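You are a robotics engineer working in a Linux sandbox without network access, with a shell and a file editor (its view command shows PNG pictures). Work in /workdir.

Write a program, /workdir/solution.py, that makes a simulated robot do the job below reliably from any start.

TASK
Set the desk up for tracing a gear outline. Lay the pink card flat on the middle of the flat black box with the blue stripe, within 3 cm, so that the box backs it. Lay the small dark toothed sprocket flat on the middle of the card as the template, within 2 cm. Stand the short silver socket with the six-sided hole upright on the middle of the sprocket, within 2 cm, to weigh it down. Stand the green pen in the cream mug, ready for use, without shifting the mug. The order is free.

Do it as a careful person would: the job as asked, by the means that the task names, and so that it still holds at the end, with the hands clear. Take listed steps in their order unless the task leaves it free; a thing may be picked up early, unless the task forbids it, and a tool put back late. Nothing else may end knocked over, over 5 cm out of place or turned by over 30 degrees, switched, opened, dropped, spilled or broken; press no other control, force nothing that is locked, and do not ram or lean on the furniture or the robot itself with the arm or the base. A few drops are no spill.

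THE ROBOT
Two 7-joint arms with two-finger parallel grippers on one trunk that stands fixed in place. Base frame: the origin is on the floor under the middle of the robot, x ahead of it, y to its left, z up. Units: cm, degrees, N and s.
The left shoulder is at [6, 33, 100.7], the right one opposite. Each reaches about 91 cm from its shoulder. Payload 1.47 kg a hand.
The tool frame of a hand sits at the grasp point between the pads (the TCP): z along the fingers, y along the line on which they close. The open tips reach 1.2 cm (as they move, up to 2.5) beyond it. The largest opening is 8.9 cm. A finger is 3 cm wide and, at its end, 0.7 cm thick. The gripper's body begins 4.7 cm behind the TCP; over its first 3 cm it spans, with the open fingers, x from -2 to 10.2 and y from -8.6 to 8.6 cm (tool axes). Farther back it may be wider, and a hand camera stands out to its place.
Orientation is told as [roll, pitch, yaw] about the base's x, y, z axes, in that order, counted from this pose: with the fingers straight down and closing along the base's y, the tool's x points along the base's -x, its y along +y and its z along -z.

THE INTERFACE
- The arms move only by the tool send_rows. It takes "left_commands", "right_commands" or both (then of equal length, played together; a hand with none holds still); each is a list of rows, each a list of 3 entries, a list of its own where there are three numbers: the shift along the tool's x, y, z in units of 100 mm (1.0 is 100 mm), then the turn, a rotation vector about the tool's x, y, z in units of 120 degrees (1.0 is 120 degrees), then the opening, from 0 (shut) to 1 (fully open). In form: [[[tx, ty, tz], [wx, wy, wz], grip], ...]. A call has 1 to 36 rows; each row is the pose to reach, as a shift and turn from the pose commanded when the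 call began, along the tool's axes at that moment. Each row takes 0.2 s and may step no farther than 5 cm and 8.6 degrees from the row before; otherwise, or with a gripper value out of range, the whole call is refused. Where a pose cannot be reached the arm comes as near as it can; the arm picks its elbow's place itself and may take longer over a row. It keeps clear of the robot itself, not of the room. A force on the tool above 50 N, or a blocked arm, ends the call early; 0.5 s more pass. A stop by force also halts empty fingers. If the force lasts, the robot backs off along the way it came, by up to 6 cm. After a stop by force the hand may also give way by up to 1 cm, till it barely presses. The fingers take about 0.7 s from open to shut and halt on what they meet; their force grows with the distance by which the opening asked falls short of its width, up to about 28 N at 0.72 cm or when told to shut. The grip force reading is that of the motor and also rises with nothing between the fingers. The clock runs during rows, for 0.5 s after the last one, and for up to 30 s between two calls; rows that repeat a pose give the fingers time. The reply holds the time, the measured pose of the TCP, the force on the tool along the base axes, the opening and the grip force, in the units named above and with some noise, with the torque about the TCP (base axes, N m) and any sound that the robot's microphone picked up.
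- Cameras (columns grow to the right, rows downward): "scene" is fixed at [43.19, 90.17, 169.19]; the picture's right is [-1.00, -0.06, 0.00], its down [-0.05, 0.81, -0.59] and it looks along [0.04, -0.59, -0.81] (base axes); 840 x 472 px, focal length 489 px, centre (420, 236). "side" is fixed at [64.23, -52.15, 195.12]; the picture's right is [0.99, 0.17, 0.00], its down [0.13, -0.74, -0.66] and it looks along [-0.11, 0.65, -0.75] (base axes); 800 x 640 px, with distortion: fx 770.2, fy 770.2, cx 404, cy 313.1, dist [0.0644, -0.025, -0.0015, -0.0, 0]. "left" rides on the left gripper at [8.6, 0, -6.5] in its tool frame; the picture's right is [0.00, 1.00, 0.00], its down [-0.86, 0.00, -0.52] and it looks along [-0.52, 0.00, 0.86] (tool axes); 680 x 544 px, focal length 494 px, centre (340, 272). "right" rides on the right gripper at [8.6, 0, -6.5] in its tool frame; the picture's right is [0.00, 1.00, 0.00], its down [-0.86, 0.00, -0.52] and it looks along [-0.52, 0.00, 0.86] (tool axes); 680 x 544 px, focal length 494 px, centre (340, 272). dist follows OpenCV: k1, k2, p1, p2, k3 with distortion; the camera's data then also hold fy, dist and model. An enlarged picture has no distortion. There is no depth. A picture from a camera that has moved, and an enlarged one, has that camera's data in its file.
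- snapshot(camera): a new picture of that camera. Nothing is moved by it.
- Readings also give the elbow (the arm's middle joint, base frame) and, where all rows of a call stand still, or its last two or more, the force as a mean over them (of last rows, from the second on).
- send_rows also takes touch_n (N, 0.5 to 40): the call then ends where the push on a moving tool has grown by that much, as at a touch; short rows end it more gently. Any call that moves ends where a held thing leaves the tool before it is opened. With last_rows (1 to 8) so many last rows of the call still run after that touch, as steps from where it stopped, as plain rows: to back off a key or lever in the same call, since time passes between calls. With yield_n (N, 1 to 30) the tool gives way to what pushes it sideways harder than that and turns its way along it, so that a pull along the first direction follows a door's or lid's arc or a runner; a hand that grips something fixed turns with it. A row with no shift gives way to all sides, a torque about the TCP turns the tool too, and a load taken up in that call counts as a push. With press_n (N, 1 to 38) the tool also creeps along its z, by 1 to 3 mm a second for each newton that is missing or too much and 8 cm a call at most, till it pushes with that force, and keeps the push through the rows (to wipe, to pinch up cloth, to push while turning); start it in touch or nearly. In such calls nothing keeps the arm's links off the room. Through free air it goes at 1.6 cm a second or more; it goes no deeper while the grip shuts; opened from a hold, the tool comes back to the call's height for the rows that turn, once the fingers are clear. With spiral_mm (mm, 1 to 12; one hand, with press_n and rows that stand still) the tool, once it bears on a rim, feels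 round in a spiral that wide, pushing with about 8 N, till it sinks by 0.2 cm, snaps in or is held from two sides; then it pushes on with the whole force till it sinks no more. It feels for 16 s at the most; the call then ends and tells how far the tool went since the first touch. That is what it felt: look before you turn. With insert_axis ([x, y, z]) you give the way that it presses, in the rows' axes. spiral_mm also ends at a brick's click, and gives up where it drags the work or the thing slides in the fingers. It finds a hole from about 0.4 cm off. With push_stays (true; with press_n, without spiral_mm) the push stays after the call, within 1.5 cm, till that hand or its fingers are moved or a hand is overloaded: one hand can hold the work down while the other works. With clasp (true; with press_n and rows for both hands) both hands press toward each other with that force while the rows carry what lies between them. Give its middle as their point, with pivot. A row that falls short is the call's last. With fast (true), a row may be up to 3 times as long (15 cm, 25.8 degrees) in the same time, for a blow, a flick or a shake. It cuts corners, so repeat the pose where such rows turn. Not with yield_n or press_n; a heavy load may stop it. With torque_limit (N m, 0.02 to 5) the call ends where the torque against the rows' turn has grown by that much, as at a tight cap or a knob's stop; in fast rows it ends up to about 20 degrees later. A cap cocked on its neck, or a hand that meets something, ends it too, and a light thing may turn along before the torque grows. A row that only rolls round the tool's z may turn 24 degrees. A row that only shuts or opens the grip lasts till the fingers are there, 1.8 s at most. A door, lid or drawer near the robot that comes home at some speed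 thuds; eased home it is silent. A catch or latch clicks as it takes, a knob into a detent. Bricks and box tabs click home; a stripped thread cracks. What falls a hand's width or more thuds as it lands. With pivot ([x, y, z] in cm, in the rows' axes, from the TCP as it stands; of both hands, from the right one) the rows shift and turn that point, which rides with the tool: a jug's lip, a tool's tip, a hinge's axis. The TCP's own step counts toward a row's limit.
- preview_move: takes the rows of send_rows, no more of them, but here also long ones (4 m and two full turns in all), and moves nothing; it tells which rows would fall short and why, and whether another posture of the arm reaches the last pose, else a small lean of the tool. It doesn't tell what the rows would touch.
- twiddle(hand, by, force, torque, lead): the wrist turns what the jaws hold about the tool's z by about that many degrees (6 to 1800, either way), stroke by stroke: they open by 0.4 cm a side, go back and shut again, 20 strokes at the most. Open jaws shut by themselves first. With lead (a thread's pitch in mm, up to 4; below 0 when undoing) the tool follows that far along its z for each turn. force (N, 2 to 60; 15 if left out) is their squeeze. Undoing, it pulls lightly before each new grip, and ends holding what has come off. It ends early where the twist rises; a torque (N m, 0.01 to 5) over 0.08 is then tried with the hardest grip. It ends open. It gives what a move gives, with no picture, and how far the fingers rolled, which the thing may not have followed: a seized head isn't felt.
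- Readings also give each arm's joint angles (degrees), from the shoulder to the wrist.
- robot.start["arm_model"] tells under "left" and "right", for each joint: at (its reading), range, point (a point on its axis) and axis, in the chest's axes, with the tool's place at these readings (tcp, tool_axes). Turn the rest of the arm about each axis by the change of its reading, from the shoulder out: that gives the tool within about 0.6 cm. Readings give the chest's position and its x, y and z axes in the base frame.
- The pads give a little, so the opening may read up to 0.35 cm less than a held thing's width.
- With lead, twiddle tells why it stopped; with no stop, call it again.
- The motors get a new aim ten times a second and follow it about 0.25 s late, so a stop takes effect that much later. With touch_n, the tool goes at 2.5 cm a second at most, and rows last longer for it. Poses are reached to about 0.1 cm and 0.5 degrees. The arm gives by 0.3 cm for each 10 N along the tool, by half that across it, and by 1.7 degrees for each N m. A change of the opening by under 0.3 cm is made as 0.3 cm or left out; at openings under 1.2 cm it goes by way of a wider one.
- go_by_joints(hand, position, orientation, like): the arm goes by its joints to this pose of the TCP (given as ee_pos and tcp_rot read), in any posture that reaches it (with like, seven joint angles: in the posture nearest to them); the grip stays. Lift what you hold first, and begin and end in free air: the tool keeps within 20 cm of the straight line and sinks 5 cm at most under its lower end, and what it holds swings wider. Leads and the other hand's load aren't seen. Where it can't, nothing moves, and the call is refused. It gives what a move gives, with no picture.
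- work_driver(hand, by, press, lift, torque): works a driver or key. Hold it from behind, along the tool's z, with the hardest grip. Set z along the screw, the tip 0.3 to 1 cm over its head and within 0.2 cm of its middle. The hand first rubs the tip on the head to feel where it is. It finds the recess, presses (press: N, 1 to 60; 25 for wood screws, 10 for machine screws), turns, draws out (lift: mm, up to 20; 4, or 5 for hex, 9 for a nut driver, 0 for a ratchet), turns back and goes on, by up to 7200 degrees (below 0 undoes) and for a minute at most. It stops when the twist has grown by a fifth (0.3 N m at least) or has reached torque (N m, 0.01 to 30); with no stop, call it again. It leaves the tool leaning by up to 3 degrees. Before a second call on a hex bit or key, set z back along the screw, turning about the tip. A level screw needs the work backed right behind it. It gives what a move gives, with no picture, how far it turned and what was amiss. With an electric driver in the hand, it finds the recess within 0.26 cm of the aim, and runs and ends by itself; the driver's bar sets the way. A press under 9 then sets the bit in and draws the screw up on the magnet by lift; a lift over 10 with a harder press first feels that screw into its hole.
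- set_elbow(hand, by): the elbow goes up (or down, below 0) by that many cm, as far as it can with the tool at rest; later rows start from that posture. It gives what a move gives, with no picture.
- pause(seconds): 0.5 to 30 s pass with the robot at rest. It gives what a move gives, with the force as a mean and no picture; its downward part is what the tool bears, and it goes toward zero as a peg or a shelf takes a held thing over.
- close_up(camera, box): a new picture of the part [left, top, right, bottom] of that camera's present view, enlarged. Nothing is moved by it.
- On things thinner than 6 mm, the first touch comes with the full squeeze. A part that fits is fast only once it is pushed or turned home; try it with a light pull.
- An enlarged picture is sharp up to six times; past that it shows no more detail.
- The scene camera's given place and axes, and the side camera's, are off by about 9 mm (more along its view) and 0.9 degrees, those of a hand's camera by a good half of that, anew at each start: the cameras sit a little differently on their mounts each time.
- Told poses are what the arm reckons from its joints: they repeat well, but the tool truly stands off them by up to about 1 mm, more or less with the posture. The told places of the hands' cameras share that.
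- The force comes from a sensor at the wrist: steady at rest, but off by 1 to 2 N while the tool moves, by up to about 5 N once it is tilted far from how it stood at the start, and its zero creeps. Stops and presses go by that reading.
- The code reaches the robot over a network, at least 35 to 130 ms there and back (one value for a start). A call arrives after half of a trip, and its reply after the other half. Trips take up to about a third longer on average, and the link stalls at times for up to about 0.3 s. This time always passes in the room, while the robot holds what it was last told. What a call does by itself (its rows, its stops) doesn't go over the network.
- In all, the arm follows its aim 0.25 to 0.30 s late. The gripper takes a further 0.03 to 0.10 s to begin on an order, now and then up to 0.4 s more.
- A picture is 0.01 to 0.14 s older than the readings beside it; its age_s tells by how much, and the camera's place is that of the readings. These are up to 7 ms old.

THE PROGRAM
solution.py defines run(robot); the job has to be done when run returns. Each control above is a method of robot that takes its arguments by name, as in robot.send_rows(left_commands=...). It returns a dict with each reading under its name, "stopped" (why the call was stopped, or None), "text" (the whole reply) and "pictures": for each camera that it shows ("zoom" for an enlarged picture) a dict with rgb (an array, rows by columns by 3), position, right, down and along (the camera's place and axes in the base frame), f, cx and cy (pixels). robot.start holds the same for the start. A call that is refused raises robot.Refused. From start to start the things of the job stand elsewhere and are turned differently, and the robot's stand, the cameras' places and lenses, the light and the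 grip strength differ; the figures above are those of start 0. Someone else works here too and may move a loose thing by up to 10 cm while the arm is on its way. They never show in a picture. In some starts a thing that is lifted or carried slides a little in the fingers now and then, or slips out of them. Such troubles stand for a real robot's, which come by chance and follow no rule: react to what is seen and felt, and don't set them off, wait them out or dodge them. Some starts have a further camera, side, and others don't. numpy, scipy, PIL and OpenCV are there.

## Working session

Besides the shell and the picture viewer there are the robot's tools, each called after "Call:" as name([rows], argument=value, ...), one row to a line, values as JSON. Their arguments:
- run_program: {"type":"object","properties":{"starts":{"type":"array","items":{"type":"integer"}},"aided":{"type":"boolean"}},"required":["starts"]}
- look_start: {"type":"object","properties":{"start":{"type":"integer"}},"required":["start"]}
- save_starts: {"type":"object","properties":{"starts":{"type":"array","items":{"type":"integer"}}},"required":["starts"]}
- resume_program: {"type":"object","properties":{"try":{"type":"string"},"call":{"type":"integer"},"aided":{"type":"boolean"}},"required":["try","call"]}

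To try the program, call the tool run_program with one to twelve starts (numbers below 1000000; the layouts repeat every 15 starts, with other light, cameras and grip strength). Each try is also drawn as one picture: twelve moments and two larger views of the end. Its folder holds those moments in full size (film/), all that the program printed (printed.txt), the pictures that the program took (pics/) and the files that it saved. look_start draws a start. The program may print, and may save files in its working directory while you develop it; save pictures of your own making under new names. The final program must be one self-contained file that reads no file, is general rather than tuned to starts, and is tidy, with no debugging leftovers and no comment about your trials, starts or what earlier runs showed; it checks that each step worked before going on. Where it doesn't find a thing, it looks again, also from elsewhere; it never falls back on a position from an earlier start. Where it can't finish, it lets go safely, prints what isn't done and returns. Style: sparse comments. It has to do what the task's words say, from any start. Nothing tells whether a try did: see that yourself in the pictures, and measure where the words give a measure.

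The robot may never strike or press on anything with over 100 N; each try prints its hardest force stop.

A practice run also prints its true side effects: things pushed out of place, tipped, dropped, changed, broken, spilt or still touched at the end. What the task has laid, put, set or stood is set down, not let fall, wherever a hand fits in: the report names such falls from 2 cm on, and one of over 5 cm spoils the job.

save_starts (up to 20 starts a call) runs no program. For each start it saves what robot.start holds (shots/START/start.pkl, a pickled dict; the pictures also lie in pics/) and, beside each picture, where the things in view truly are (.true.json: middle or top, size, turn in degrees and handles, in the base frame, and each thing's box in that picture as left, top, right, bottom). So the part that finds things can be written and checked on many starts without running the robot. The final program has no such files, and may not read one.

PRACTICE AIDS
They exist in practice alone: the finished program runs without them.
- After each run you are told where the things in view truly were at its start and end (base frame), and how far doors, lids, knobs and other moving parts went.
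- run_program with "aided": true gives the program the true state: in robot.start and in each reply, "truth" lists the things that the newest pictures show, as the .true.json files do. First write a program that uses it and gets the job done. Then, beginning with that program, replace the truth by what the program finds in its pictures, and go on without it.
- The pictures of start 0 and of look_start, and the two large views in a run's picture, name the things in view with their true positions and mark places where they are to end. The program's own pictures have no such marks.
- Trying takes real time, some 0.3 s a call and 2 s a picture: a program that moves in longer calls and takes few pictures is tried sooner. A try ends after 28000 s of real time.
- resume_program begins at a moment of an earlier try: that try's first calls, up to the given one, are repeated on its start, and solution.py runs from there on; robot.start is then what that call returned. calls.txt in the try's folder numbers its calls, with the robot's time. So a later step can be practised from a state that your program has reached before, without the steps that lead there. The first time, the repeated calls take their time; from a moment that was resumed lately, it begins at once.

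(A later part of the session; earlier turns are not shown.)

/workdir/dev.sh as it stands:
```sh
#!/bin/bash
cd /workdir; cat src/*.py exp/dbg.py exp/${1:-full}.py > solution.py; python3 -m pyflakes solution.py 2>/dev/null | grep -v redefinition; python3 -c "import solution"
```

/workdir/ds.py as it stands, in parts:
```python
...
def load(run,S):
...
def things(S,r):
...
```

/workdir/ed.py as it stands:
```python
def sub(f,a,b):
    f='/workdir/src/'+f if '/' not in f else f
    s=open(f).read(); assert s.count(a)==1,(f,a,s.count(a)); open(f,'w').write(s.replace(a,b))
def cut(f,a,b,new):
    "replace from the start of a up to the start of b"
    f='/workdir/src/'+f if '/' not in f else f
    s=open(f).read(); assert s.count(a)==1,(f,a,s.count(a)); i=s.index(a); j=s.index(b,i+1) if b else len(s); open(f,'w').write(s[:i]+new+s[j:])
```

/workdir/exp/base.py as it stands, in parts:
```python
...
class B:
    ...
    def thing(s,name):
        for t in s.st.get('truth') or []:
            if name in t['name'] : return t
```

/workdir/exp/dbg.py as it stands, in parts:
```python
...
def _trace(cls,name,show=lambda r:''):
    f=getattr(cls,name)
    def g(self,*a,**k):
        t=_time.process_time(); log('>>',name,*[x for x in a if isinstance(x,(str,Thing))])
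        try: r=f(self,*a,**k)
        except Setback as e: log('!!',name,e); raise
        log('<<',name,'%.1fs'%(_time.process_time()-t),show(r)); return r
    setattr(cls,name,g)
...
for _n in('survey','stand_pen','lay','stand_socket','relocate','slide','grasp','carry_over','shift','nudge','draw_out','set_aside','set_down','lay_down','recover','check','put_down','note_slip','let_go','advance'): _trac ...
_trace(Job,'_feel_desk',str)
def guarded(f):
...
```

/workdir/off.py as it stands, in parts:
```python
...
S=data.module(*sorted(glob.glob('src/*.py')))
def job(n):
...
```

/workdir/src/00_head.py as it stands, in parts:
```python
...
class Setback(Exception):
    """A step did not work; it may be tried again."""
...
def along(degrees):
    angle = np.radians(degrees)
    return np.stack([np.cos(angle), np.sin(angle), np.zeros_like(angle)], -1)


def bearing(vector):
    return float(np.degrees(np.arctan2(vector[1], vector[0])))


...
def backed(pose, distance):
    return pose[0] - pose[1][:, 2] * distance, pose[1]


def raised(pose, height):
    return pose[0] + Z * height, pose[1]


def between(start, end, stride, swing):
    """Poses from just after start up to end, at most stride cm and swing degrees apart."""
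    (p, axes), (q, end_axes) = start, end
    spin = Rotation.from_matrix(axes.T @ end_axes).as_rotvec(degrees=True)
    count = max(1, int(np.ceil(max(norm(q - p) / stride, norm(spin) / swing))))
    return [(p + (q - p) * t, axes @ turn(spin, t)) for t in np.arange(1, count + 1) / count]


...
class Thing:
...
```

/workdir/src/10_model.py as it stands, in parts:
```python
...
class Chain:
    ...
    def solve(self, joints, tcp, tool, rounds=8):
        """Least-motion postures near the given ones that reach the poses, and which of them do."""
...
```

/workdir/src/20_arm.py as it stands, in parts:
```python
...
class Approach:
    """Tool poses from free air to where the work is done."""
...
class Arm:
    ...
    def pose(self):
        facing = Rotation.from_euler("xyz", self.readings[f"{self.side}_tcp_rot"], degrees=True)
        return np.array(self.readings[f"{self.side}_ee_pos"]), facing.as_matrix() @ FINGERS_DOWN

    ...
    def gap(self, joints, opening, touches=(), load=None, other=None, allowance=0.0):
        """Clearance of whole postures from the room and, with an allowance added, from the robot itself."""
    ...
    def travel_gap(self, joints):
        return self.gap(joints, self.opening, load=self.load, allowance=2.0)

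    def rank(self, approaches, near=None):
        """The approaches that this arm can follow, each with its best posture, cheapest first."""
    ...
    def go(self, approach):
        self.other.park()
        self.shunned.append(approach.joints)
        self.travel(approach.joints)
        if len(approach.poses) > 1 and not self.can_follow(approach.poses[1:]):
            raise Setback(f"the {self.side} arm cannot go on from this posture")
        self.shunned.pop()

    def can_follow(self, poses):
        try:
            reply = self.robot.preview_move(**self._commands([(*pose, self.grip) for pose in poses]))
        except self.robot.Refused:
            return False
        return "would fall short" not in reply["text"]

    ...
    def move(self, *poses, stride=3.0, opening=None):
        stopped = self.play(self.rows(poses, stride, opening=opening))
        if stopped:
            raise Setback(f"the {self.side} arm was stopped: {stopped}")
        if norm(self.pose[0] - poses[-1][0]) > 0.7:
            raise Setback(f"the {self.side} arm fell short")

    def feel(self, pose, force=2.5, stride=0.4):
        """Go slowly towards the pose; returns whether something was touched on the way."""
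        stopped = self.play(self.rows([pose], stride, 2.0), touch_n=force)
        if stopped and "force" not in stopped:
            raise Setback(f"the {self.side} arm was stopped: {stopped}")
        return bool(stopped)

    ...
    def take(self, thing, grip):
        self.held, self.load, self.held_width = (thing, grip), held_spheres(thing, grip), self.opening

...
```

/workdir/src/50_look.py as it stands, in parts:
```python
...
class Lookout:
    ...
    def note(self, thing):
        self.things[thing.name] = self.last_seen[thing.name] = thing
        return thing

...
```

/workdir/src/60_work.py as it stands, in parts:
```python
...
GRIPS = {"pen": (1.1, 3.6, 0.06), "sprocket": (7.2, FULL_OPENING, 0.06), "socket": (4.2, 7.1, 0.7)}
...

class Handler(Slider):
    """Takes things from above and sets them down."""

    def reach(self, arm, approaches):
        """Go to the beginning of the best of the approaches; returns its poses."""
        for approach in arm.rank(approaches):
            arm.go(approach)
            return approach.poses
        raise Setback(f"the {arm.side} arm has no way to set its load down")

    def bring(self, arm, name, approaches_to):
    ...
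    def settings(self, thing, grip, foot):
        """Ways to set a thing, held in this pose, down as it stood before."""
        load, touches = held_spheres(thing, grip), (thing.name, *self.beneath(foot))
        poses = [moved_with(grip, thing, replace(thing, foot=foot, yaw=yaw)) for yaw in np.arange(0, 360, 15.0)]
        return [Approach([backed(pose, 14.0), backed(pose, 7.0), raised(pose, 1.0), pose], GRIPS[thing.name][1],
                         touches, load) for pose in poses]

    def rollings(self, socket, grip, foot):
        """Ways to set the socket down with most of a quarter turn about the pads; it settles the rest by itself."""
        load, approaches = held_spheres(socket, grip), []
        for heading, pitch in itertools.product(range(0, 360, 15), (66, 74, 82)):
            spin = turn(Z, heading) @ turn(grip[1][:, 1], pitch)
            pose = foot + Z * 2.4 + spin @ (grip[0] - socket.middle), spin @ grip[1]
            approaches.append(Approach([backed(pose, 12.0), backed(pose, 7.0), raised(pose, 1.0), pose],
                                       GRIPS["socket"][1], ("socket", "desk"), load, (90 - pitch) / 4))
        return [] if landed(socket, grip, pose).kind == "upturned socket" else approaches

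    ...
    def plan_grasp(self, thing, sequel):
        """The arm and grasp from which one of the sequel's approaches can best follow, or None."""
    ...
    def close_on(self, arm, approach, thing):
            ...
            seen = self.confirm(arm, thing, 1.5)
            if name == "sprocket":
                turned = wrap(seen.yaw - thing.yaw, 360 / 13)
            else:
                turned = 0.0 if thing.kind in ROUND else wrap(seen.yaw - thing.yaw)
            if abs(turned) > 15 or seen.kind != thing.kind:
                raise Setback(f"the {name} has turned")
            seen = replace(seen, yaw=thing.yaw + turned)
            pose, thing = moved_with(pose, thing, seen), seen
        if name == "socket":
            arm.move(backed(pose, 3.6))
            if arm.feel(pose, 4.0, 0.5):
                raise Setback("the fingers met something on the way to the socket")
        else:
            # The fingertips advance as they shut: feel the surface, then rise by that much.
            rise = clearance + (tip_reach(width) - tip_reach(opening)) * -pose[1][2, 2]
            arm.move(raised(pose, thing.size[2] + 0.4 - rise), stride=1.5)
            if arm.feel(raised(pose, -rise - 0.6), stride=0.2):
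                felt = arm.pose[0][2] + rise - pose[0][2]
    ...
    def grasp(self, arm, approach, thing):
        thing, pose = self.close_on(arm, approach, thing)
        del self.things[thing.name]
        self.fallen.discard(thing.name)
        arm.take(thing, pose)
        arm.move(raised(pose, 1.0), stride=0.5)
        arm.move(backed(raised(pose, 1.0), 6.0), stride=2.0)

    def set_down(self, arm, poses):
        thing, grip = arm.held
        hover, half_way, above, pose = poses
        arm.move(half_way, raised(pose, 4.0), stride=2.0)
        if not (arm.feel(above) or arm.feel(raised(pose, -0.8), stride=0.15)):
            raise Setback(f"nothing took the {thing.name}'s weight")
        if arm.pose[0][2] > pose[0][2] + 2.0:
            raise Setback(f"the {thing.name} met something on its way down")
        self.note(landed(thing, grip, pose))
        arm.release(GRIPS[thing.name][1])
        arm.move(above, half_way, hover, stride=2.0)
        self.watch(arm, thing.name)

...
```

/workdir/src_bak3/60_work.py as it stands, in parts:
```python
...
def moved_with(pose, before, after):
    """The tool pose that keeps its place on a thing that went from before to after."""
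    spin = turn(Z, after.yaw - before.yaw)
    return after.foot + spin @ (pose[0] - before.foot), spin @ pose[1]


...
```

```bash
cd /workdir && sed -n 232,385p runs/038_start212/log.txt | grep -v "plan_grasp\|>> sight" | sed -E 's/(box|pen|mug|socket) \[[^|]*\|//g; s/ q \[.*\]  ?//' | cut -c1-220
```

```text
139 t234.5 send_ left 11 {'touch_n': 1.5} [71.82, 2.38, 91.92] [52.0, 0.0, -107.2] F [-0.3, -0.4, -0.2] op 0.59 25.6STOP stopped in row 5 (left hand): the force on the tool changed by as much as was asked; the commanded 
140 t237.6 send_ left 12 {} [71.83, 2.38, 91.92] [52.0, 0.0, -107.2] F [-0.3, -0.5, 0.1] op 8.88 0.2
141 t240.3 send_ left 10 {} [68.43, 3.42, 91.33] [52.0, 0.0, -107.1] F [-0.2, -0.4, 0.2] op 8.88 0.1
142 t241.7 send_ left 4 {} [64.37, 5.12, 99.31] [40.1, 0.0, -107.4] F [-0.2, -0.3, -0.4] op 8.88 0.0
143 snapshot left card [74.8, 2.0, 86.1] y-94.0 t0 |  sprocket [76.2, 1.1, 86.5] y-52.0 t0 |   mug [50.0, 28.5, 86.7] y58.0 t0
<< sight 0.1s Thing(kind='sprocket', foot=array([76.46,  0.59, 86.37]), yaw=2.307692307692307, score=0.8563477993011475, in_view=1.0)
144 pause {'seconds': 0.6}
145 snapshot left card [74.8, 2.0, 86.1] y-94.0 t0 |  sprocket [76.2, 1.1, 86.5] y-52.0 t0 |   mug [50.0, 28.5, 86.7] y58.0 t0
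<< sight 0.1s Thing(kind='sprocket', foot=array([76.41,  0.56, 86.37]), yaw=5.769230769230768, score=0.8682016134262085, in_view=1.0)
<< lay_down 0.3s 
<< carry_over 1.3s 
<< lay 2.9s 
<< advance 2.9s 
>> advance sprocket
>> lay sprocket card
>> nudge Thing(kind='sprocket', foot=array([76.41,  0.56, 86.37]), yaw=5.769230769230768, score=0.8682016134262085, in_view=1.0)
>> shift Thing(kind='sprocket', foot=array([76.41,  0.56, 86.37]), yaw=5.769230769230768, score=0.8682016134262085, in_view=1.0)
146 t245.6 go_by left 0 {} [72.53, -14.96, 106.37] [-3.1, -72.2, -27.1] F [-0.4, -0.6, 0.1] op 8.88 0.0
147 t247.4 go_by left 0 {} [79.01, -14.63, 104.66] [-66.1, 4.5, 76.0] F [-0.3, -0.7, -0.1] op 8.88 0.1[ 79.  -14.6 104.7]
148 t248.7 go_by left 0 {} [79.07, -4.31, 101.84] [-37.6, 29.6, 120.4] F [-0.3, -0.6, 0.0] op 8.88 0.1
149 t250.0 go_by left 0 {} [72.53, 1.17, 97.88] [0.1, 22.2, 172.1] F [-0.3, 0.0, 0.2] op 8.88 0.0
150 preview ok
151 t250.8 send_ left 1 {} [72.56, 1.13, 97.93] [0.0, 22.2, 172.0] F [-0.3, -0.3, 0.3] op 8.88 0.0
152 snapshot left card [74.8, 2.0, 86.1] y-94.0 t0 |  sprocket [76.2, 1.1, 86.5] y-52.0 t0 |   mug [50.0, 28.5, 86.7] y58.0 t0
<< sight 0.1s Thing(kind='sprocket', foot=array([76.26,  1.14, 86.37]), yaw=4.038461538461538, score=0.9372568130493164, in_view=1.0)
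153 pause {'seconds': 0.6}
154 snapshot left card [74.8, 2.0, 86.1] y-94.0 t0 |  sprocket [76.2, 1.1, 86.5] y-52.0 t0 |   mug [50.0, 28.5, 86.7] y58.0 t0
<< sight 0.1s Thing(kind='sprocket', foot=array([76.22,  1.16, 86.37]), yaw=3.461538461538461, score=0.9317808747291565, in_view=1.0)
155 t253.3 send_ left 2 {} [74.53, 1.49, 92.39] [-0.1, 22.0, 169.5] F [-0.4, -0.2, -0.1] op 8.88 0.0
156 snapshot left card [74.8, 2.0, 86.1] y-94.0 t0 |  sprocket [76.2, 1.1, 86.5] y-52.0 t0 |   mug [50.0, 28.5, 86.7] y58.0 t0
<< sight 0.1s Thing(kind='sprocket', foot=array([76.03,  1.2 , 86.37]), yaw=5.769230769230768, score=0.9118595123291016, in_view=1.0)
157 t254.8 send_ left 3 {} [75.88, 1.2, 89.11] [-0.1, 21.9, 171.7] F [-0.3, -0.3, 0.2] op 8.88 0.1
158 t256.9 send_ left 9 {'touch_n': 2.5} [75.9, 1.22, 88.28] [-0.1, 21.9, 171.7] F [-0.4, 0.1, 1.0] op 8.88 0.1STOP stopped in row 7 (left hand): the force on the tool changed by as much as was asked; the commanded pose 
159 t257.7 send_ left 1 {} [75.79, 1.14, 88.84] [-0.1, 21.9, 172.1] F [-0.2, -0.2, 0.0] op 8.88 0.1
160 t259.5 send_ left 1 {} [76.0, 1.12, 89.94] [0.3, 22.6, 172.2] F [-0.7, 0.5, 9.9] op 0.0 19.8
161 t260.5 send_ left 2 {} [76.0, 1.12, 89.94] [0.3, 22.6, 172.2] F [-0.8, 0.4, 10.1] op 0.0 20.4
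162 t262.3 send_ left 1 {} [75.99, 1.14, 89.92] [0.3, 22.6, 172.2] F [-0.2, -0.3, 0.1] op 8.84 0.0
!! shift the fingers did not close on the sprocket
!! nudge the fingers did not close on the sprocket
!! lay the fingers did not close on the sprocket
!! advance the fingers did not close on the sprocket
>> recover
163 preview ok
164 t264.1 send_ left 5 {} [73.2, 1.64, 95.4] [0.2, 22.1, 172.2] F [-0.4, -0.2, 0.0] op 8.88 0.1
<< recover 0.0s 
>> advance socket
>> stand_socket
>> grasp Thing(kind='socket', foot=array([79.5 , 31.3 , 82.17]), yaw=-10.000000000000002, score=1.0, in_view=1.0)
165 t266.1 go_by left 0 {} [76.69, 29.51, 95.09] [0.2, 19.8, -149.8] F [-0.5, -0.4, 0.3] op 8.84 0.0
166 preview ok
167 t268.0 send_ left 1 {} [76.64, 29.7, 95.07] [0.2, 19.8, -149.8] F [-0.2, -0.2, 0.0] op 7.18 0.0
168 t268.8 send_ left 1 {} [76.65, 29.68, 95.06] [0.2, 19.8, -149.9] F [-0.1, 0.0, 0.2] op 7.18 0.1
169 snapshot left card [74.8, 2.0, 86.1] y-94.0 t0 |  sprocket [77.9, 0.4, 86.5] y-59.0 t0 |   mug [50.0, 28.5, 86.7] y58.0 t0
<< sight 0.1s Thing(kind='socket', foot=array([79.28, 31.7 , 82.17]), yaw=19.999999999999996, score=1.0, in_view=1.0)
170 t270.1 send_ left 3 {} [78.25, 31.0, 89.45] [0.2, 19.9, -149.9] F [-0.2, -0.4, 0.6] op 7.18 0.0
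171 snapshot left card [74.8, 2.0, 86.1] y-94.0 t0 |  sprocket [77.9, 0.4, 86.5] y-59.0 t0 |   mug [50.0, 28.5, 86.7] y58.0 t0
<< sight 0.1s Thing(kind='socket', foot=array([79.23, 31.66, 82.17]), yaw=17.499999999999996, score=0.9402664303779602, in_view=1.0)
172 t271.1 send_ left 1 {} [78.26, 31.12, 89.06] [0.1, 19.8, -149.9] F [-0.1, -0.1, 0.2] op 7.18 0.0
173 t273.3 send_ left 8 {'touch_n': 4.0} [79.39, 31.71, 85.65] [0.1, 19.8, -149.9] F [-0.1, 0.0, 0.4] op 7.18 0.1
174 t275.1 send_ left 1 {} [79.38, 31.73, 85.67] [0.2, 19.9, -149.9] F [0.4, -0.1, 0.4] op 4.07 25.2
175 t276.1 send_ left 2 {} [79.38, 31.73, 85.67] [0.2, 19.9, -149.9] F [-0.4, -0.2, 0.2] op 4.07 25.7
176 t277.1 send_ left 2 {} [79.34, 31.72, 86.6] [0.1, 19.8, -149.9] F [-0.4, -0.1, -1.6] op 4.07 25.5
177 t278.4 send_ left 3 {} [77.56, 30.73, 92.27] [0.2, 19.8, -149.9] F [-0.1, -0.2, -1.8] op 4.07 26.3
<< grasp 0.3s 
178 t280.4 go_by left 0 {} [76.22, 16.39, 97.4] [0.5, 18.9, -174.7] F [-0.4, -0.2, -1.9] op 4.0 25.0
179 t281.4 go_by left 0 {} [71.62, 2.9, 103.66] [-0.1, 20.1, 159.8] F [-0.4, -0.1, -1.8] op 4.0 25.0
180 preview ok
181 snapshot left card [74.8, 2.0, 86.1] y-94.0 t0 |  sprocket [77.9, 0.4, 86.5] y-59.0 t0 |   mug [50.0, 28.5, 86.7] y58.0 t0
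<< sight 0.1s Thing(kind='sprocket', foot=array([77.86,  0.32, 86.37]), yaw=-4.038461538461539, score=0.7567658424377441, in_view=1.0)
182 pause {'seconds': 0.6}
183 snapshot left card [74.8, 2.0, 86.1] y-94.0 t0 |  sprocket [77.9, 0.4, 86.5] y-59.0 t0 |   mug [50.0, 28.5, 86.7] y58.0 t0
<< sight 0.1s Thing(kind='sprocket', foot=array([77.89,  0.23, 86.37]), yaw=-5.1923076923076925, score=0.7521997690200806, in_view=1.0)
!! stand_socket the left arm has no way to set its load down
!! advance the left arm has no way to set its load down
>> recover
>> put_down
184 t286.8 go_by left 0 {} [59.56, 11.38, 98.8] [0.0, 20.0, 70.2] F [-0.1, 0.2, -1.7] op 4.0 25.0[59.5 11.4 98.8]
185 preview ok
>> set_down
186 t288.6 send_ left 6 {} [57.85, 6.88, 89.66] [0.0, 20.0, 70.3] F [-0.1, 0.1, -1.7] op 4.0 25.0
187 t290.8 send_ left 8 {'touch_n': 2.5} [57.82, 6.87, 86.66] [0.0, 20.0, 70.3] F [-0.1, 0.2, -1.6] op 4.0 24.4
188 t292.1 send_ left 12 {'touch_n': 2.5} [57.85, 6.84, 86.43] [0.0, 20.0, 70.3] F [-0.2, 0.1, -1.7] op 4.0 25.0STOP stopped in row 4 (left hand): the force on the tool changed by as much as was asked; the commanded pose
189 t294.3 send_ left 6 {} [57.86, 6.81, 86.44] [-0.1, 20.0, 69.8] F [-0.3, 0.0, 0.3] op 7.18 0.0
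190 t296.7 send_ left 9 {} [59.54, 11.42, 98.83] [-0.1, 20.0, 69.7] F [0.0, 0.3, 0.3] op 7.18 0.1
191 snapshot left card [74.8, 2.0, 86.1] y-94.0 t0 |  sprocket [77.9, 0.4, 86.5] y-59.0 t0 |   mug [50.0, 28.5, 86.7] y58.0 t0
<< sight 0.1s Thing(kind='socket', foot=array([57.8 ,  6.9 , 82.17]), yaw=-7.500000000000002, score=1.0, in_view=1.0)
<< set_down 0.2s 
<< put_down 0.3s 
<< recover 0.3s 
>> advance sprocket
>> lay sprocket card
>> nudge Thing(kind='sprocket', foot=array([77.89,  0.23, 86.37]), yaw=-5.1923076923076925, score=0.7521997690200806, in_view=1.0)
>> shift Thing(kind='sprocket', foot=array([77.89,  0.23, 86.37]), yaw=-5.1923076923076925, score=0.7521997690200806, in_view=1.0)
192 t300.1 go_by left 0 {} [74.22, 1.45, 98.01] [0.2, 22.1, 161.1] F [-0.5, 0.0, 0.3] op 7.18 0.2
193 preview ok
194 t301.1 send_ left 1 {} [74.21, 1.45, 98.01] [0.2, 22.1, 161.1] F [-0.4, -0.1, 0.2] op 8.88 0.0
195 t301.9 send_ left 1 {} [74.21, 1.45, 98.0] [0.2, 22.1, 161.1] F [-0.2, -0.1, 0.2] op 8.88 0.3
196 snapshot left card [74.8, 2.0, 86.1] y-94.0 t0 |  sprocket [77.9, 0.4, 86.5] y-59.0 t0 |   mug [50.0, 28.5, 86.7] y58.0 t0
<< sight 0.1s Thing(kind='sprocket', foot=array([77.82,  0.52, 86.17]), yaw=-6.346153846153847, score=0.7458879351615906, in_view=1.0)
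197 t303.4 send_ left 3 {} [76.25, 1.15, 92.17] [0.1, 22.0, 160.1] F [-0.3, -0.1, -0.1] op 8.84 0.1
198 snapshot left card [74.8, 2.0, 86.1] y-94.0 t0 |  sprocket [77.9, 0.4, 86.5] y-59.0 t0 |   mug [50.0, 28.5, 86.7] y58.0 t0
<< sight 0.1s Thing(kind='sprocket', foot=array([77.92,  0.35, 86.37]), yaw=-5.76923076923077, score=0.7399389147758484, in_view=1.0)
199 t304.8 send_ left 3 {} [77.73, 0.4, 89.18] [0.1, 21.9, 160.6] F [-0.1, 0.0, 0.6] op 8.88 0.0
200 t307.0 send_ left 9 {'touch_n': 2.5} [77.79, 0.39, 88.22] [0.1, 21.9, 160.6] F [-0.2, -0.2, 1.2] op 8.88 0.5STOP stopped in row 8 (left hand): the force on the tool changed by as much as was asked; the commanded pose
201 t307.8 send_ left 1 {} [77.72, 0.44, 88.72] [0.1, 21.8, 160.5] F [-0.2, 0.0, 0.2] op 8.88 0.1
202 t309.4 send_ left 1 {} [77.74, 0.42, 88.88] [0.1, 21.9, 160.2] F [0.2, -0.2, 0.3] op 7.22 26.1
203 t310.4 send_ left 2 {} [77.74, 0.41, 88.88] [0.1, 21.9, 160.2] F [-0.1, -0.1, 0.1] op 7.22 26.3
204 t311.4 send_ left 2 {} [77.68, 0.46, 89.24] [0.0, 21.8, 160.1] F [-0.4, -0.2, -0.9] op 7.22 26.3
205 t312.6 send_ left 3 {} [74.63, 2.02, 89.33] [0.0, 21.9, 160.2] F [-0.2, -0.2, -0.7] op 7.22 26.1
206 t314.5 send_ left 7 {'touch_n': 2.5} [74.71, 1.98, 88.84] [-0.2, 22.1, 160.1] F [0.3, -0.3, 0.8] op 7.22 26.0STOP stopped in row 7 (left hand): the force on the tool changed by as much as was asked; the commanded pos
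207 t316.5 send_ left 3 {} [74.7, 1.99, 88.81] [-0.2, 22.1, 160.1] F [-0.2, -0.1, 0.3] op 8.84 0.1
208 t317.5 send_ left 2 {} [74.67, 1.99, 89.85] [-0.2, 22.1, 160.1] F [-0.2, -0.1, 0.1] op 8.84 0.1
209 t318.9 send_ left 4 {} [71.47, 3.17, 98.14] [-0.2, 22.0, 160.1] F [0.0, 0.2, -0.1] op 8.84 0.0
210 snapshot left card [74.8, 2.0, 86.1] y-94.0 t0 |  sprocket [74.9, 1.8, 86.5] y-59.0 t0 |   mug [50.0, 28.5, 86.7] y58.0 t0
<< sight 0.1s Thing(kind='sprocket', foot=array([74.79,  1.86, 86.37]), yaw=-4.615384615384616, score=0.9850354194641113, in_view=1.0)
<< shift 0.4s 
<< nudge 0.6s 
<< lay 0.6s 
<< advance 0.6s 
>> advance socket
>> stand_socket
>> grasp Thing(kind='socket', foot=array([57.8 ,  6.9 , 82.17]), yaw=-7.500000000000002, score=1.0, in_view=1.0)
211 t323.0 go_by left 0 {} [56.17, 4.06, 95.11] [0.2, 19.9, -120.2] F [-0.1, 0.0, 0.2] op 8.84 0.0
212 preview ok
213 t324.0 send_ left 1 {} [56.18, 4.05, 95.11] [0.2, 19.9, -120.2] F [0.0, -0.1, 0.2] op 7.18 0.1
214 t324.8 send_ left 1 {} [56.18, 4.05, 95.12] [0.2, 19.9, -120.2] F [0.0, 0.0, 0.2] op 7.18 0.1
215 snapshot left card [74.8, 2.0, 86.1] y-94.0 t0 |  sprocket [74.9, 1.8, 86.5] y-59.0 t0 |   mug [50.0, 28.5, 86.7] y58.0 t0
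<< sight 0.1s Thing(kind='socket', foot=array([57.68,  6.72, 82.17]), yaw=0.0, score=0.9991025924682617, in_view=1.0)
216 t326.1 send_ left 2 {} [57.06, 5.64, 89.41] [0.0, 20.0, -120.1] F [0.0, 0.0, 0.2] op 7.18 0.1
217 snapshot left card [74.8, 2.0, 86.1] y-94.0 t0 |  sprocket [74.9, 1.8, 86.5] y-59.0 t0 |   mug [50.0, 28.5, 86.7] y58.0 t0
<< sight 0.1s Thing(kind='socket', foot=array([57.68,  6.81, 82.17]), yaw=9.999999999999998, score=0.8669068813323975, in_view=1.0)
218 t327.1 send_ left 1 {} [57.19, 5.87, 89.03] [0.0, 20.0, -120.2] F [-0.1, 0.2, 0.0] op 7.18 0.0
219 t329.3 send_ left 8 {'touch_n': 4.0} [57.72, 6.94, 85.68] [0.0, 20.0, -120.1] F [0.0, -0.1, 0.3] op 7.18 0.1
220 t331.0 send_ left 1 {} [57.71, 6.93, 85.71] [0.0, 20.0, -120.1] F [0.1, -0.1, 0.6] op 4.14 26.1
221 t332.0 send_ left 2 {} [57.71, 6.93, 85.71] [0.0, 20.0, -120.1] F [0.2, -0.1, 0.5] op 4.14 26.5
```

```bash
cd /workdir && python3 - <<'EOF'
from ed import *
sub('src/20_arm.py','''    def can_follow(self, poses):''','''    def glide(self, approach):
        """Go slowly in a straight line to the approach's beginning, if all of it can be followed that way."""
        way = [step for a, b in zip([self.commanded, *approach.poses], approach.poses) for step in between(a, b, 3, 8)]
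        track = [self.joints[None]]
        for tcp, tool in way:
            joints, reached = self.chain.solve(track[-1], tcp[None], tool[None], 10)
            if not reached[0]:
                return False
            track.append(joints)
        track, first = np.vstack(track[1:]), len(between(self.commanded, approach.poses[0], 3, 8))
        gaps = self.gap(track, approach.opening, approach.touches, approach.load)
        if gaps.min() < 0.4 or self.travel_gap(track[:first]).min() < 1.0 or not self.can_follow(approach.poses):
            return False
        self.move(approach.poses[0], stride=1.2)
        return True

    def can_follow(self, poses):''')
sub('src/60_work.py','''class Handler(Slider):''','''def way_down(pose, height, aside=0.0):
    """Poses that lead down to this one, from that high and that far away from the camera's side, and back out."""
    hover = pose[0] + Z * height - along(bearing(pose[1][:, 0])) * aside, pose[1]
    return [hover, raised(pose, height), pose, raised(pose, 1.0), backed(pose, 7.0), backed(pose, 13.0)]


class Handler(Slider):''')
sub('src/60_work.py','''        for approach in arm.rank(approaches):
            arm.go(approach)
            return approach.poses
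        raise Setback(f"the {arm.side} arm has no way to set its load down")
''','''        ranked = arm.rank(approaches)
        if not ranked:
            raise Setback(f"the {arm.side} arm has no way to set its load down")
        # The socket is heavy and can roll, so it is not swung about if that can be helped.
        for approach in ranked if arm.held[0].name == "socket" else ():
            if approach.cost < ranked[0].cost + 8 and arm.glide(approach):
                return approach.poses
        arm.go(ranked[0])
        return ranked[0].poses
''')
sub('src/60_work.py','''        return [Approach([backed(pose, 14.0), backed(pose, 7.0), raised(pose, 1.0), pose], GRIPS[thing.name][1],
                         touches, load) for pose in poses]
''','''        # From this far aside the camera sees the place past the load.
        aside = np.interp(grip[1][2, 0], [-0.35, 0.0, 0.75], [2.6, 4.5, 7.0])
        return [Approach(way_down(pose, 3.5, aside), GRIPS[thing.name][1], touches, load) for pose in poses]
''')
sub('src/60_work.py','''            approaches.append(Approach([backed(pose, 12.0), backed(pose, 7.0), raised(pose, 1.0), pose],
                                       GRIPS["socket"][1], ("socket", "desk"), load, (90 - pitch) / 4))
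''','''            approaches.append(Approach(way_down(pose, 6.0), GRIPS["socket"][1], ("socket", "desk"), load,
                                       (90 - pitch) / 4))
''')
sub('src/60_work.py','''        hover, half_way, above, pose = poses
        arm.move(half_way, raised(pose, 4.0), stride=2.0)
        if not (arm.feel(above) or arm.feel(raised(pose, -0.8), stride=0.15)):''','''        _, above, pose, *way_out = poses
        arm.move(above, stride=1.2)
        if not (arm.feel(raised(pose, 1.0)) or arm.feel(raised(pose, -0.8), stride=0.15)):''')
sub('src/60_work.py','''        arm.move(above, half_way, hover, stride=2.0)
        self.watch''','''        arm.move(*way_out, stride=2.0)
        self.watch''')
sub('src/60_work.py','''            pose, thing = moved_with(pose, thing, seen), seen
        if name == "socket":''','''            pose, thing = moved_with(pose, thing, seen), seen
        del self.things[name]
        if name == "socket":''')
sub('src/60_work.py','''        del self.things[thing.name]
        self.fallen.discard(thing.name)
        arm.take''','''        self.fallen.discard(thing.name)
        arm.take''')
sub('exp/dbg.py',"_trace(Job,'_feel_desk',str)","_trace(Job,'_feel_desk',str); _trace(Arm,'glide',str)")
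EOF
cat > t32.py <<'EOF'
from off import *
for n in range(15):
    J,R=job(n); box=J.things['box']
    J.note(S.Thing('card',box.top,box.yaw)); sp=J.note(S.Thing('sprocket',box.top+S.Z*.2,0)); del J.things['pen']; J.room.pen_in_mug=True
    s=J.things['socket']
    t=time.time()
    plan=J.plan_grasp(s,lambda grip:J.settings(s,grip,sp.top))
    if not plan: print(n,'no plan'); continue
    arm,g=plan
    grip=g.poses[-1]; up=S.backed(S.raised(grip,1),6)
    q,ok=arm.chain.solve(g.joints[None],up[0][None],up[1][None],20)
    R.set(arm.side,q[0]); arm.readings.update(R.st); arm.readings[arm.side+'_opening']=4.1; arm.commanded=arm.pose
    del J.things['socket']; arm.take(s,grip)
    arm.can_follow=lambda p:True; arm.move=lambda *a,**k:None
    rk=arm.rank(J.settings(s,grip,sp.top))
    gl=[arm.glide(a) for a in rk]
    print(n,arm.side,'lean %.0f'%np.degrees(np.arcsin(-grip[1][2,0])),s.foot[:2],box.foot[:2],'mug',J.things['mug'].foot[:2],[(round(a.cost),int(k)) for a,k in zip(rk,gl)][:8],'%.1fs'%(time.time()-t))
EOF
OMP_NUM_THREADS=1 python3 t32.py
```

```text
0 left lean -20 [83.2 29.1] [68.  38.5] mug [40.9 64.7] [(2, 1), (2, 1), (2, 1), (2, 1), (2, 1), (2, 1), (2, 1), (2, 1)] 0.9s
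1 left lean 20 [77.9  3.6] [ 56.4 -16.6] mug [36.3 33.5] [(1, 1), (1, 1), (2, 1), (2, 1), (2, 1), (3, 1), (3, 1), (3, 1)] 0.5s
2 left lean -20 [79.1 31.5] [75.   1.4] mug [48.8 26.9] [(2, 1), (2, 1), (2, 1), (2, 1), (3, 1), (5, 1)] 0.5s
3 left lean -50 [80.5  4.6] [60.8 -4. ] mug [59.7 35.8] [(2, 1), (2, 1), (2, 1), (2, 1), (3, 1), (3, 1), (3, 1), (3, 0)] 1.4s
4 left lean -10 [66.8 23.3] [63. -8.] mug [38.  43.6] [(2, 1), (2, 1), (2, 1), (2, 1), (2, 1), (2, 1), (4, 1), (6, 1)] 0.9s
5 left lean 10 [57.4 33.3] [49.5  4.4] mug [56.5 45.3] [(1, 1), (1, 1), (1, 1), (1, 1), (1, 1), (1, 1), (1, 1), (2, 1)] 1.5s
6 left lean -40 [64.3 41.9] [63.9  7.2] mug [53.1 44. ] [(1, 1), (1, 1), (2, 1), (2, 1), (2, 0), (3, 1), (3, 1), (3, 1)] 0.9s
7 right lean -10 [58.6  7.3] [70.  -9.6] mug [42.8 34.1] [(1, 1), (1, 1), (1, 1), (1, 1), (2, 1), (2, 1), (2, 1), (2, 1)] 1.4s
8 left lean -10 [78.4 50.5] [77.3 18.4] mug [58.4 52.4] [(4, 1), (5, 1)] 0.2s
9 left lean -10 [76.3 36.4] [69.2  2.3] mug [59.4 34.9] [(2, 1), (2, 1), (2, 1), (2, 1), (2, 1), (2, 1), (3, 1)] 0.7s
10 left lean -10 [72.9 46. ] [71.2 15. ] mug [35.8 47.5] [(1, 1), (1, 1), (1, 1), (1, 1), (1, 1), (2, 1), (2, 1), (2, 1)] 1.0s
11 left lean -30 [71.2 35.6] [74.9 -9.6] mug [43.5 38.6] [(2, 1), (3, 1), (3, 1), (5, 1)] 1.4s
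12 left lean -10 [56.9 22.5] [72.  5.] mug [37.9 47.7] [(3, 1), (3, 1), (3, 1), (3, 1), (7, 1)] 0.7s
13 left lean -20 [63.9 45.3] [78.   8.4] mug [44.6 47.3] [(3, 1), (3, 1), (3, 1), (5, 1), (5, 1)] 1.0s
14 right lean 20 [48.1 16.5] [71.9 -2.2] mug [41.8 27.2] [(5, 1), (6, 1), (6, 1), (8, 1), (8, 1), (10, 0)] 1.2s
```

```bash
cd /workdir && cat exp/roll2.py; ./dev.sh; python3 unused.py
```

```text
def _run(robot):
    J=Job(robot); J.survey(np.zeros(3))
    def go(f):
        if not J.attempt(f): J.settle(); return False
        return True
    J.once_lost.add('socket')
    want='upturned socket' if int(J.find('box').foot[0])%2 else 'lying socket'
    def tumble():
        s=J.find('socket')
        if s.kind=='lying socket':
            global landed
            keep=J.sight
            def flipped(*a):
                t=keep(*a)
                return J.note(replace(t,yaw=t.yaw+180)) if t and t.kind=='lying socket' else t
            J.sight=flipped
            try: J.relocate(J.note(replace(s,yaw=s.yaw+180)),J.rollings)
            finally: J.sight=keep
        else: J.relocate(s,J.rollings)
    for _ in range(5):
        go(tumble)
        robot.snapshot(camera='scene')
        if round(robot.truth['socket']['tilt']/90)=={'lying socket':1,'upturned socket':2}[want]: break
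    print('tumbled',robot.truth['socket']['tilt']); log('TUMBLED')
    s=J.last_seen['socket']; J.things.pop('socket',None); J.last_seen['socket']=Thing('socket',s.foot+[5,4,0])
    for a in J.arms: a.park()
    for n in range(10):
        if J.in_place('socket'): break
        go(J.stand_socket)
    print('turns',n,robot.truth['socket']['tilt'])
    for a in J.arms: a.park()
run=guarded(_run)
undefined set()
```

Call:
run_program(starts=[222,223,224,225,226,227,228,229,230,231,233,236], aided=true)

```text
start 222: the program ran to its end; ended at 322 s after 194 calls; force stops 0; side effects: none; picture: runs/039_start222/film.png
truly, at the start (base frame, cm): index card middle [45.6, 23.9, 82.1], turned -86.0 degrees; drive belt box middle [71.9, 5.1, 84.0], turned -84.0 degrees; thirteen-tooth sprocket middle [65.9, -31.7, 82.3], turned 133.0 degrees; socket middle [57.0, 22.8, 83.8], turned -86.0 degrees; pen middle [34.4, 8.8, 82.5], turned -96.0 degrees; mug middle [38.0, 49.6, 86.7], turned 95.0 degrees
truly, at the end (base frame, cm): index card middle [71.8, 4.6, 86.1], turned -26.0 degrees; drive belt box middle [71.9, 5.1, 84.0], turned -84.0 degrees; thirteen-tooth sprocket middle [71.9, 4.6, 86.5], turned 169.0 degrees; socket middle [72.2, 4.5, 88.6], turned 171.0 degrees; pen middle [38.8, 50.0, 89.4], turned -110.0 degrees; mug middle [38.0, 49.6, 86.7], turned 95.0 degrees
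truly, parts that move: key cabinet door turns from 0 (shut) to 105 (open) degrees: 0 at the start, 0 to 0 on the way, 0 at the end; heater fan turns from 0 (shut) to 360 (open) degrees: 0 at the start, 0 to 0 on the way, 0 at the end; radio volume knob turns from 0 (shut) to 270 (open) degrees: 0 at the start, 0 to 0 on the way, 0 at the end; radio tuning knob turns from 0 (shut) to 270 (open) degrees: 0 at the start, 0 to 0 on the way, 0 at the end
The desk is set up.

start 223: the program ran to its end; ended at 353 s after 213 calls; force stops 0; side effects: none; picture: runs/039_start223/film.png
truly, at the start (base frame, cm): index card middle [61.0, 23.1, 82.1], turned -86.0 degrees; drive belt box middle [77.7, 8.4, 84.0], turned -166.0 degrees; thirteen-tooth sprocket middle [79.6, -14.4, 82.3], turned 40.0 degrees; socket middle [63.8, 45.2, 83.8], turned -166.0 degrees; pen middle [40.3, 2.4, 82.5], turned 174.0 degrees; mug middle [44.6, 49.0, 86.7], turned 90.0 degrees
truly, at the end (base frame, cm): index card middle [77.2, 8.6, 86.1], turned -75.0 degrees; drive belt box middle [77.7, 8.4, 84.0], turned -166.0 degrees; thirteen-tooth sprocket middle [76.5, 8.3, 86.5], turned 86.0 degrees; socket middle [76.5, 8.2, 88.6], turned 129.0 degrees; pen middle [43.5, 49.2, 89.4], turned -68.0 degrees; mug middle [44.6, 49.0, 86.7], turned 90.0 degrees
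truly, parts that move: radio volume knob turns from 0 (shut) to 270 (open) degrees: 0 at the start, 0 to 0 on the way, 0 at the end; key cabinet door turns from 0 (shut) to 105 (open) degrees: 0 at the start, 0 to 0 on the way, 0 at the end; radio tuning knob turns from 0 (shut) to 270 (open) degrees: 0 at the start, 0 to 0 on the way, 0 at the end
The desk is set up.

start 224: the program ran to its end; ended at 376 s after 215 calls; force stops 0; side effects: none; picture: runs/039_start224/film.png
truly, at the start (base frame, cm): index card middle [28.5, 7.0, 82.1], turned -86.0 degrees; drive belt box middle [71.9, -2.3, 84.0], turned 175.0 degrees; thirteen-tooth sprocket middle [39.3, -37.5, 82.3], turned 140.0 degrees; socket middle [48.0, 16.4, 83.8], turned -149.0 degrees; pen middle [50.5, -6.3, 82.5], turned -122.0 degrees; mug middle [42.4, 28.8, 86.7], turned 72.0 degrees
truly, at the end (base frame, cm): index card middle [71.2, -2.1, 86.1], turned -95.0 degrees; drive belt box middle [71.9, -2.3, 84.0], turned 175.0 degrees; thirteen-tooth sprocket middle [70.6, -2.6, 86.5], turned -166.0 degrees; socket middle [70.8, -2.7, 88.6], turned 121.0 degrees; pen middle [41.4, 29.3, 89.3], turned -83.0 degrees; mug middle [42.4, 28.8, 86.7], turned 72.0 degrees
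truly, parts that move: key cabinet door turns from 0 (shut) to 105 (open) degrees: 0 at the start, 0 to 0 on the way, 0 at the end; radio volume knob turns from 0 (shut) to 270 (open) degrees: 0 at the start, 0 to 0 on the way, 0 at the end; radio tuning knob turns from 0 (shut) to 270 (open) degrees: 0 at the start, 0 to 0 on the way, 0 at the end
Setback: the card is not under the fingers
The desk is set up.

start 225: the program ran to its end; ended at 319 s after 203 calls; force stops 0; side effects: none; picture: runs/039_start225/film.png
truly, at the start (base frame, cm): index card middle [44.9, 35.1, 82.1], turned -86.0 degrees; drive belt box middle [67.9, 38.4, 84.0], turned 2.0 degrees; thirteen-tooth sprocket middle [66.8, 3.9, 82.3], turned -155.0 degrees; socket middle [83.3, 29.1, 83.8], turned 174.0 degrees; pen middle [39.1, -1.5, 82.5], turned 55.0 degrees; mug middle [41.0, 62.9, 86.7], turned -86.0 degrees
truly, at the end (base frame, cm): index card middle [67.1, 38.4, 86.1], turned -88.0 degrees; drive belt box middle [67.9, 38.4, 84.0], turned 1.0 degrees; thirteen-tooth sprocket middle [66.5, 37.7, 86.5], turned -96.0 degrees; socket middle [66.6, 37.5, 88.6], turned -111.0 degrees; pen middle [39.6, 66.7, 89.4], turned -60.0 degrees; mug middle [41.0, 62.9, 86.7], turned -86.0 degrees
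truly, parts that move: key cabinet door turns from 0 (shut) to 105 (open) degrees: 0 at the start, 0 to 0 on the way, 0 at the end; desk chest top drawer slides from 0 (shut) to 416 (open) mm: 0 at the start, 0 to 0 on the way, 0 at the end; heater fan turns from 0 (shut) to 360 (open) degrees: 0 at the start, 0 to 0 on the way, 0 at the end
Setback: the pen slipped
The desk is set up.

start 226: the program ran to its end; ended at 370 s after 210 calls; force stops 0; side effects: none; picture: runs/039_start226/film.png
truly, at the start (base frame, cm): index card middle [30.6, 0.2, 82.1], turned -86.0 degrees; drive belt box middle [56.3, -16.7, 84.0], turned -176.0 degrees; thirteen-tooth sprocket middle [36.9, -27.3, 82.3], turned 124.0 degrees; socket middle [77.8, 3.6, 83.8], turned 89.0 degrees; pen middle [33.2, -17.1, 82.5], turned 26.0 degrees; mug middle [34.6, 32.6, 86.7], turned -152.0 degrees
truly, at the end (base frame, cm): index card middle [55.7, -16.2, 86.1], turned -88.0 degrees; drive belt box middle [56.3, -16.7, 84.0], turned -176.0 degrees; thirteen-tooth sprocket middle [55.4, -16.7, 86.5], turned 170.0 degrees; socket middle [55.6, -16.8, 88.6], turned 74.0 degrees; pen middle [36.4, 35.7, 89.4], turned -97.0 degrees; mug middle [34.6, 32.6, 86.7], turned -152.0 degrees
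truly, parts that move: key cabinet door turns from 0 (shut) to 105 (open) degrees: 0 at the start, 0 to 0 on the way, 0 at the end; radio volume knob turns from 0 (shut) to 270 (open) degrees: 0 at the start, 0 to 0 on the way, 0 at the end; radio tuning knob turns from 0 (shut) to 270 (open) degrees: 0 at the start, 0 to 0 on the way, 0 at the end
The desk is set up.

start 227: the program ran to its end; ended at 298 s after 193 calls; force stops 0; side effects: none; picture: runs/039_start227/film.png
truly, at the start (base frame, cm): index card middle [38.1, 2.9, 82.1], turned -86.0 degrees; drive belt box middle [75.2, 1.4, 84.0], turned -17.0 degrees; thirteen-tooth sprocket middle [66.8, -22.9, 82.3], turned -48.0 degrees; socket middle [79.3, 31.7, 83.8], turned 18.0 degrees; pen middle [47.7, -0.2, 82.5], turned -81.0 degrees; mug middle [50.0, 28.5, 86.7], turned 58.0 degrees
truly, at the end (base frame, cm): index card middle [74.6, 1.5, 86.1], turned -92.0 degrees; drive belt box middle [75.2, 1.4, 84.0], turned -17.0 degrees; thirteen-tooth sprocket middle [75.8, 1.3, 86.5], turned -51.0 degrees; socket middle [75.9, 1.3, 88.6], turned -38.0 degrees; pen middle [49.2, 29.2, 89.4], turned -93.0 degrees; mug middle [50.0, 28.5, 86.7], turned 58.0 degrees
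truly, parts that move: radio volume knob turns from 0 (shut) to 270 (open) degrees: 0 at the start, 0 to 0 on the way, 0 at the end; key cabinet door turns from 0 (shut) to 105 (open) degrees: 0 at the start, 0 to 0 on the way, 0 at the end; radio tuning knob turns from 0 (shut) to 270 (open) degrees: 0 at the start, 0 to 0 on the way, 0 at the end
Setback: the pen is no longer where it was
Setback: the pen is no longer where it was
The desk is set up.

start 228: the program ran to its end; ended at 372 s after 221 calls; force stops 0; side effects: none; picture: runs/039_start228/film.png
truly, at the start (base frame, cm): index card middle [39.5, -17.6, 82.1], turned -86.0 degrees; drive belt box middle [60.7, -3.9, 84.0], turned -17.0 degrees; thirteen-tooth sprocket middle [61.6, -28.9, 82.3], turned 37.0 degrees; socket middle [80.4, 4.6, 83.8], turned -49.0 degrees; pen middle [33.9, -2.1, 82.5], turned -125.0 degrees; mug middle [57.9, 35.6, 86.7], turned -173.0 degrees
truly, at the end (base frame, cm): index card middle [60.9, -3.4, 86.1], turned -113.0 degrees; drive belt box middle [60.7, -3.9, 84.0], turned -17.0 degrees; thirteen-tooth sprocket middle [60.8, -3.3, 86.5], turned 32.0 degrees; socket middle [60.8, -3.4, 88.6], turned -123.0 degrees; pen middle [61.0, 37.8, 89.5], turned -127.0 degrees; mug middle [57.9, 35.6, 86.7], turned -173.0 degrees
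truly, parts that move: radio volume knob turns from 0 (shut) to 270 (open) degrees: 0 at the start, 0 to 0 on the way, 0 at the end; key cabinet door turns from 0 (shut) to 105 (open) degrees: 0 at the start, 0 to 0 on the way, 0 at the end; radio tuning knob turns from 0 (shut) to 270 (open) degrees: 0 at the start, 0 to 0 on the way, 0 at the end
The desk is set up.

start 229: the program ran to its end; ended at 369 s after 228 calls; force stops 0; side effects: none; picture: runs/039_start229/film.png
truly, at the start (base frame, cm): index card middle [66.4, 37.5, 82.1], turned -86.0 degrees; drive belt box middle [62.9, -7.9, 84.0], turned -159.0 degrees; thirteen-tooth sprocket middle [41.9, -15.8, 82.3], turned -56.0 degrees; socket middle [66.7, 23.3, 83.8], turned 70.0 degrees; pen middle [43.1, 9.7, 82.5], turned 52.0 degrees; mug middle [36.7, 42.4, 86.7], turned -134.0 degrees
truly, at the end (base frame, cm): index card middle [62.5, -8.3, 86.1], turned -70.0 degrees; drive belt box middle [62.9, -7.9, 84.0], turned -159.0 degrees; thirteen-tooth sprocket middle [63.8, -8.7, 86.5], turned -32.0 degrees; socket middle [63.9, -8.9, 88.6], turned -2.0 degrees; pen middle [38.4, 41.5, 89.4], turned 105.0 degrees; mug middle [36.7, 42.4, 86.7], turned -134.0 degrees
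truly, parts that move: radio volume knob turns from 0 (shut) to 270 (open) degrees: 0 at the start, 0 to 0 on the way, 0 at the end; radio tuning knob turns from 0 (shut) to 270 (open) degrees: 0 at the start, 0 to 0 on the way, 0 at the end; key cabinet door turns from 0 (shut) to 105 (open) degrees: 0 at the start, 0 to 0 on the way, 0 at the end
Setback: the socket slipped
The desk is set up.

start 230: the program ran to its end; ended at 325 s after 211 calls; force stops 0; side effects: none; picture: runs/039_start230/film.png
truly, at the start (base frame, cm): index card middle [55.2, 21.5, 82.1], turned -86.0 degrees; drive belt box middle [49.6, 4.4, 84.0], turned 83.0 degrees; thirteen-tooth sprocket middle [47.8, -34.0, 82.3], turned 86.0 degrees; socket middle [57.4, 33.4, 83.8], turned 121.0 degrees; pen middle [46.9, -13.1, 82.5], turned -132.0 degrees; mug middle [54.9, 45.9, 86.7], turned 167.0 degrees
truly, at the end (base frame, cm): index card middle [49.4, 4.6, 86.1], turned -10.0 degrees; drive belt box middle [49.6, 4.4, 84.0], turned 83.0 degrees; thirteen-tooth sprocket middle [49.3, 4.2, 86.5], turned 178.0 degrees; socket middle [49.4, 4.4, 88.6], turned 92.0 degrees; pen middle [55.4, 47.5, 89.4], turned -63.0 degrees; mug middle [54.9, 45.9, 86.7], turned 167.0 degrees
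truly, parts that move: key cabinet door turns from 0 (shut) to 105 (open) degrees: 0 at the start, 0 to 0 on the way, 0 at the end; radio volume knob turns from 0 (shut) to 270 (open) degrees: 0 at the start, 0 to 0 on the way, 0 at the end; radio tuning knob turns from 0 (shut) to 270 (open) degrees: 0 at the start, 0 to 0 on the way, 0 at the end
Setback: the fingers did not close on the pen
The desk is set up.

start 231: the program ran to its end; ended at 402 s after 240 calls; force stops 1, the hardest at 50 N; side effects: none; picture: runs/039_start231/film.png
truly, at the start (base frame, cm): index card middle [29.5, 8.1, 82.1], turned -86.0 degrees; drive belt box middle [64.0, 7.1, 84.0], turned -100.0 degrees; thirteen-tooth sprocket middle [44.4, -37.9, 82.3], turned -117.0 degrees; socket middle [64.6, 42.2, 83.8], turned 127.0 degrees; pen middle [45.1, 7.4, 82.5], turned 94.0 degrees; mug middle [51.8, 43.3, 86.7], turned -149.0 degrees
truly, at the end (base frame, cm): index card middle [63.7, 6.2, 86.1], turned -11.0 degrees; drive belt box middle [64.0, 7.1, 84.0], turned -100.0 degrees; thirteen-tooth sprocket middle [64.2, 7.2, 86.5], turned -47.0 degrees; socket middle [64.3, 7.2, 88.6], turned 60.0 degrees; pen middle [53.2, 46.5, 89.4], turned -91.0 degrees; mug middle [51.8, 43.3, 86.7], turned -149.0 degrees
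truly, parts that move: radio volume knob turns from 0 (shut) to 270 (open) degrees: 0 at the start, 0 to 0 on the way, 0 at the end; radio tuning knob turns from 0 (shut) to 270 (open) degrees: 0 at the start, 0 to 0 on the way, 0 at the end; key cabinet door turns from 0 (shut) to 105 (open) degrees: 0 at the start, 0 to 0 on the way, 0 at the end
Setback: the pen's slide was stopped: stopped in row 8 (left hand): the force on the tool passed its limit at 50 N (the readings are from after the stop); the commanded pose is now the measured one
Setback: the card is not under the fingers
The desk is set up.

start 233: the program ran to its end; ended at 312 s after 194 calls; force stops 0; side effects: none; picture: runs/039_start233/film.png
truly, at the start (base frame, cm): index card middle [41.8, 28.6, 82.1], turned -86.0 degrees; drive belt box middle [77.4, 18.6, 84.0], turned -91.0 degrees; thirteen-tooth sprocket middle [49.9, -13.9, 82.3], turned -51.0 degrees; socket middle [78.5, 50.7, 83.8], turned -91.0 degrees; pen middle [49.7, -1.7, 82.5], turned 16.0 degrees; mug middle [59.7, 51.2, 86.7], turned -49.0 degrees
truly, at the end (base frame, cm): index card middle [77.1, 19.1, 86.1], turned -179.0 degrees; drive belt box middle [77.4, 18.6, 84.0], turned -91.0 degrees; thirteen-tooth sprocket middle [77.0, 18.8, 86.5], turned -9.0 degrees; socket middle [77.2, 19.0, 88.6], turned -120.0 degrees; pen middle [58.8, 54.8, 89.4], turned -100.0 degrees; mug middle [59.7, 51.2, 86.7], turned -49.0 degrees
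truly, parts that move: key cabinet door turns from 0 (shut) to 105 (open) degrees: 0 at the start, 0 to 0 on the way, 0 at the end; radio volume knob turns from 0 (shut) to 270 (open) degrees: 0 at the start, 0 to 0 on the way, 0 at the end
The desk is set up.

start 236: the program ran to its end; ended at 322 s after 196 calls; force stops 0; side effects: none; picture: runs/039_start236/film.png
truly, at the start (base frame, cm): index card middle [37.3, -8.5, 82.1], turned -86.0 degrees; drive belt box middle [74.7, -9.5, 84.0], turned -31.0 degrees; thirteen-tooth sprocket middle [58.4, -40.0, 82.3], turned 119.0 degrees; socket middle [71.0, 35.6, 83.8], turned -81.0 degrees; pen middle [45.1, -24.7, 82.5], turned 65.0 degrees; mug middle [45.0, 37.6, 86.7], turned -29.0 degrees
truly, at the end (base frame, cm): index card middle [74.9, -9.7, 86.1], turned -120.0 degrees; drive belt box middle [74.7, -9.5, 84.0], turned -31.0 degrees; thirteen-tooth sprocket middle [74.6, -9.4, 86.5], turned 160.0 degrees; socket middle [74.5, -9.5, 88.6], turned -151.0 degrees; pen middle [44.4, 40.0, 89.2], turned -117.0 degrees; mug middle [45.0, 37.6, 86.7], turned -29.0 degrees
truly, parts that move: radio volume knob turns from 0 (shut) to 270 (open) degrees: 0 at the start, 0 to 0 on the way, 0 at the end; key cabinet door turns from 0 (shut) to 105 (open) degrees: 0 at the start, 0 to 0 on the way, 0 at the end; radio tuning knob turns from 0 (shut) to 270 (open) degrees: 0 at the start, 0 to 0 on the way, 0 at the end
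Setback: the pen is no longer where it was
The desk is set up.
```

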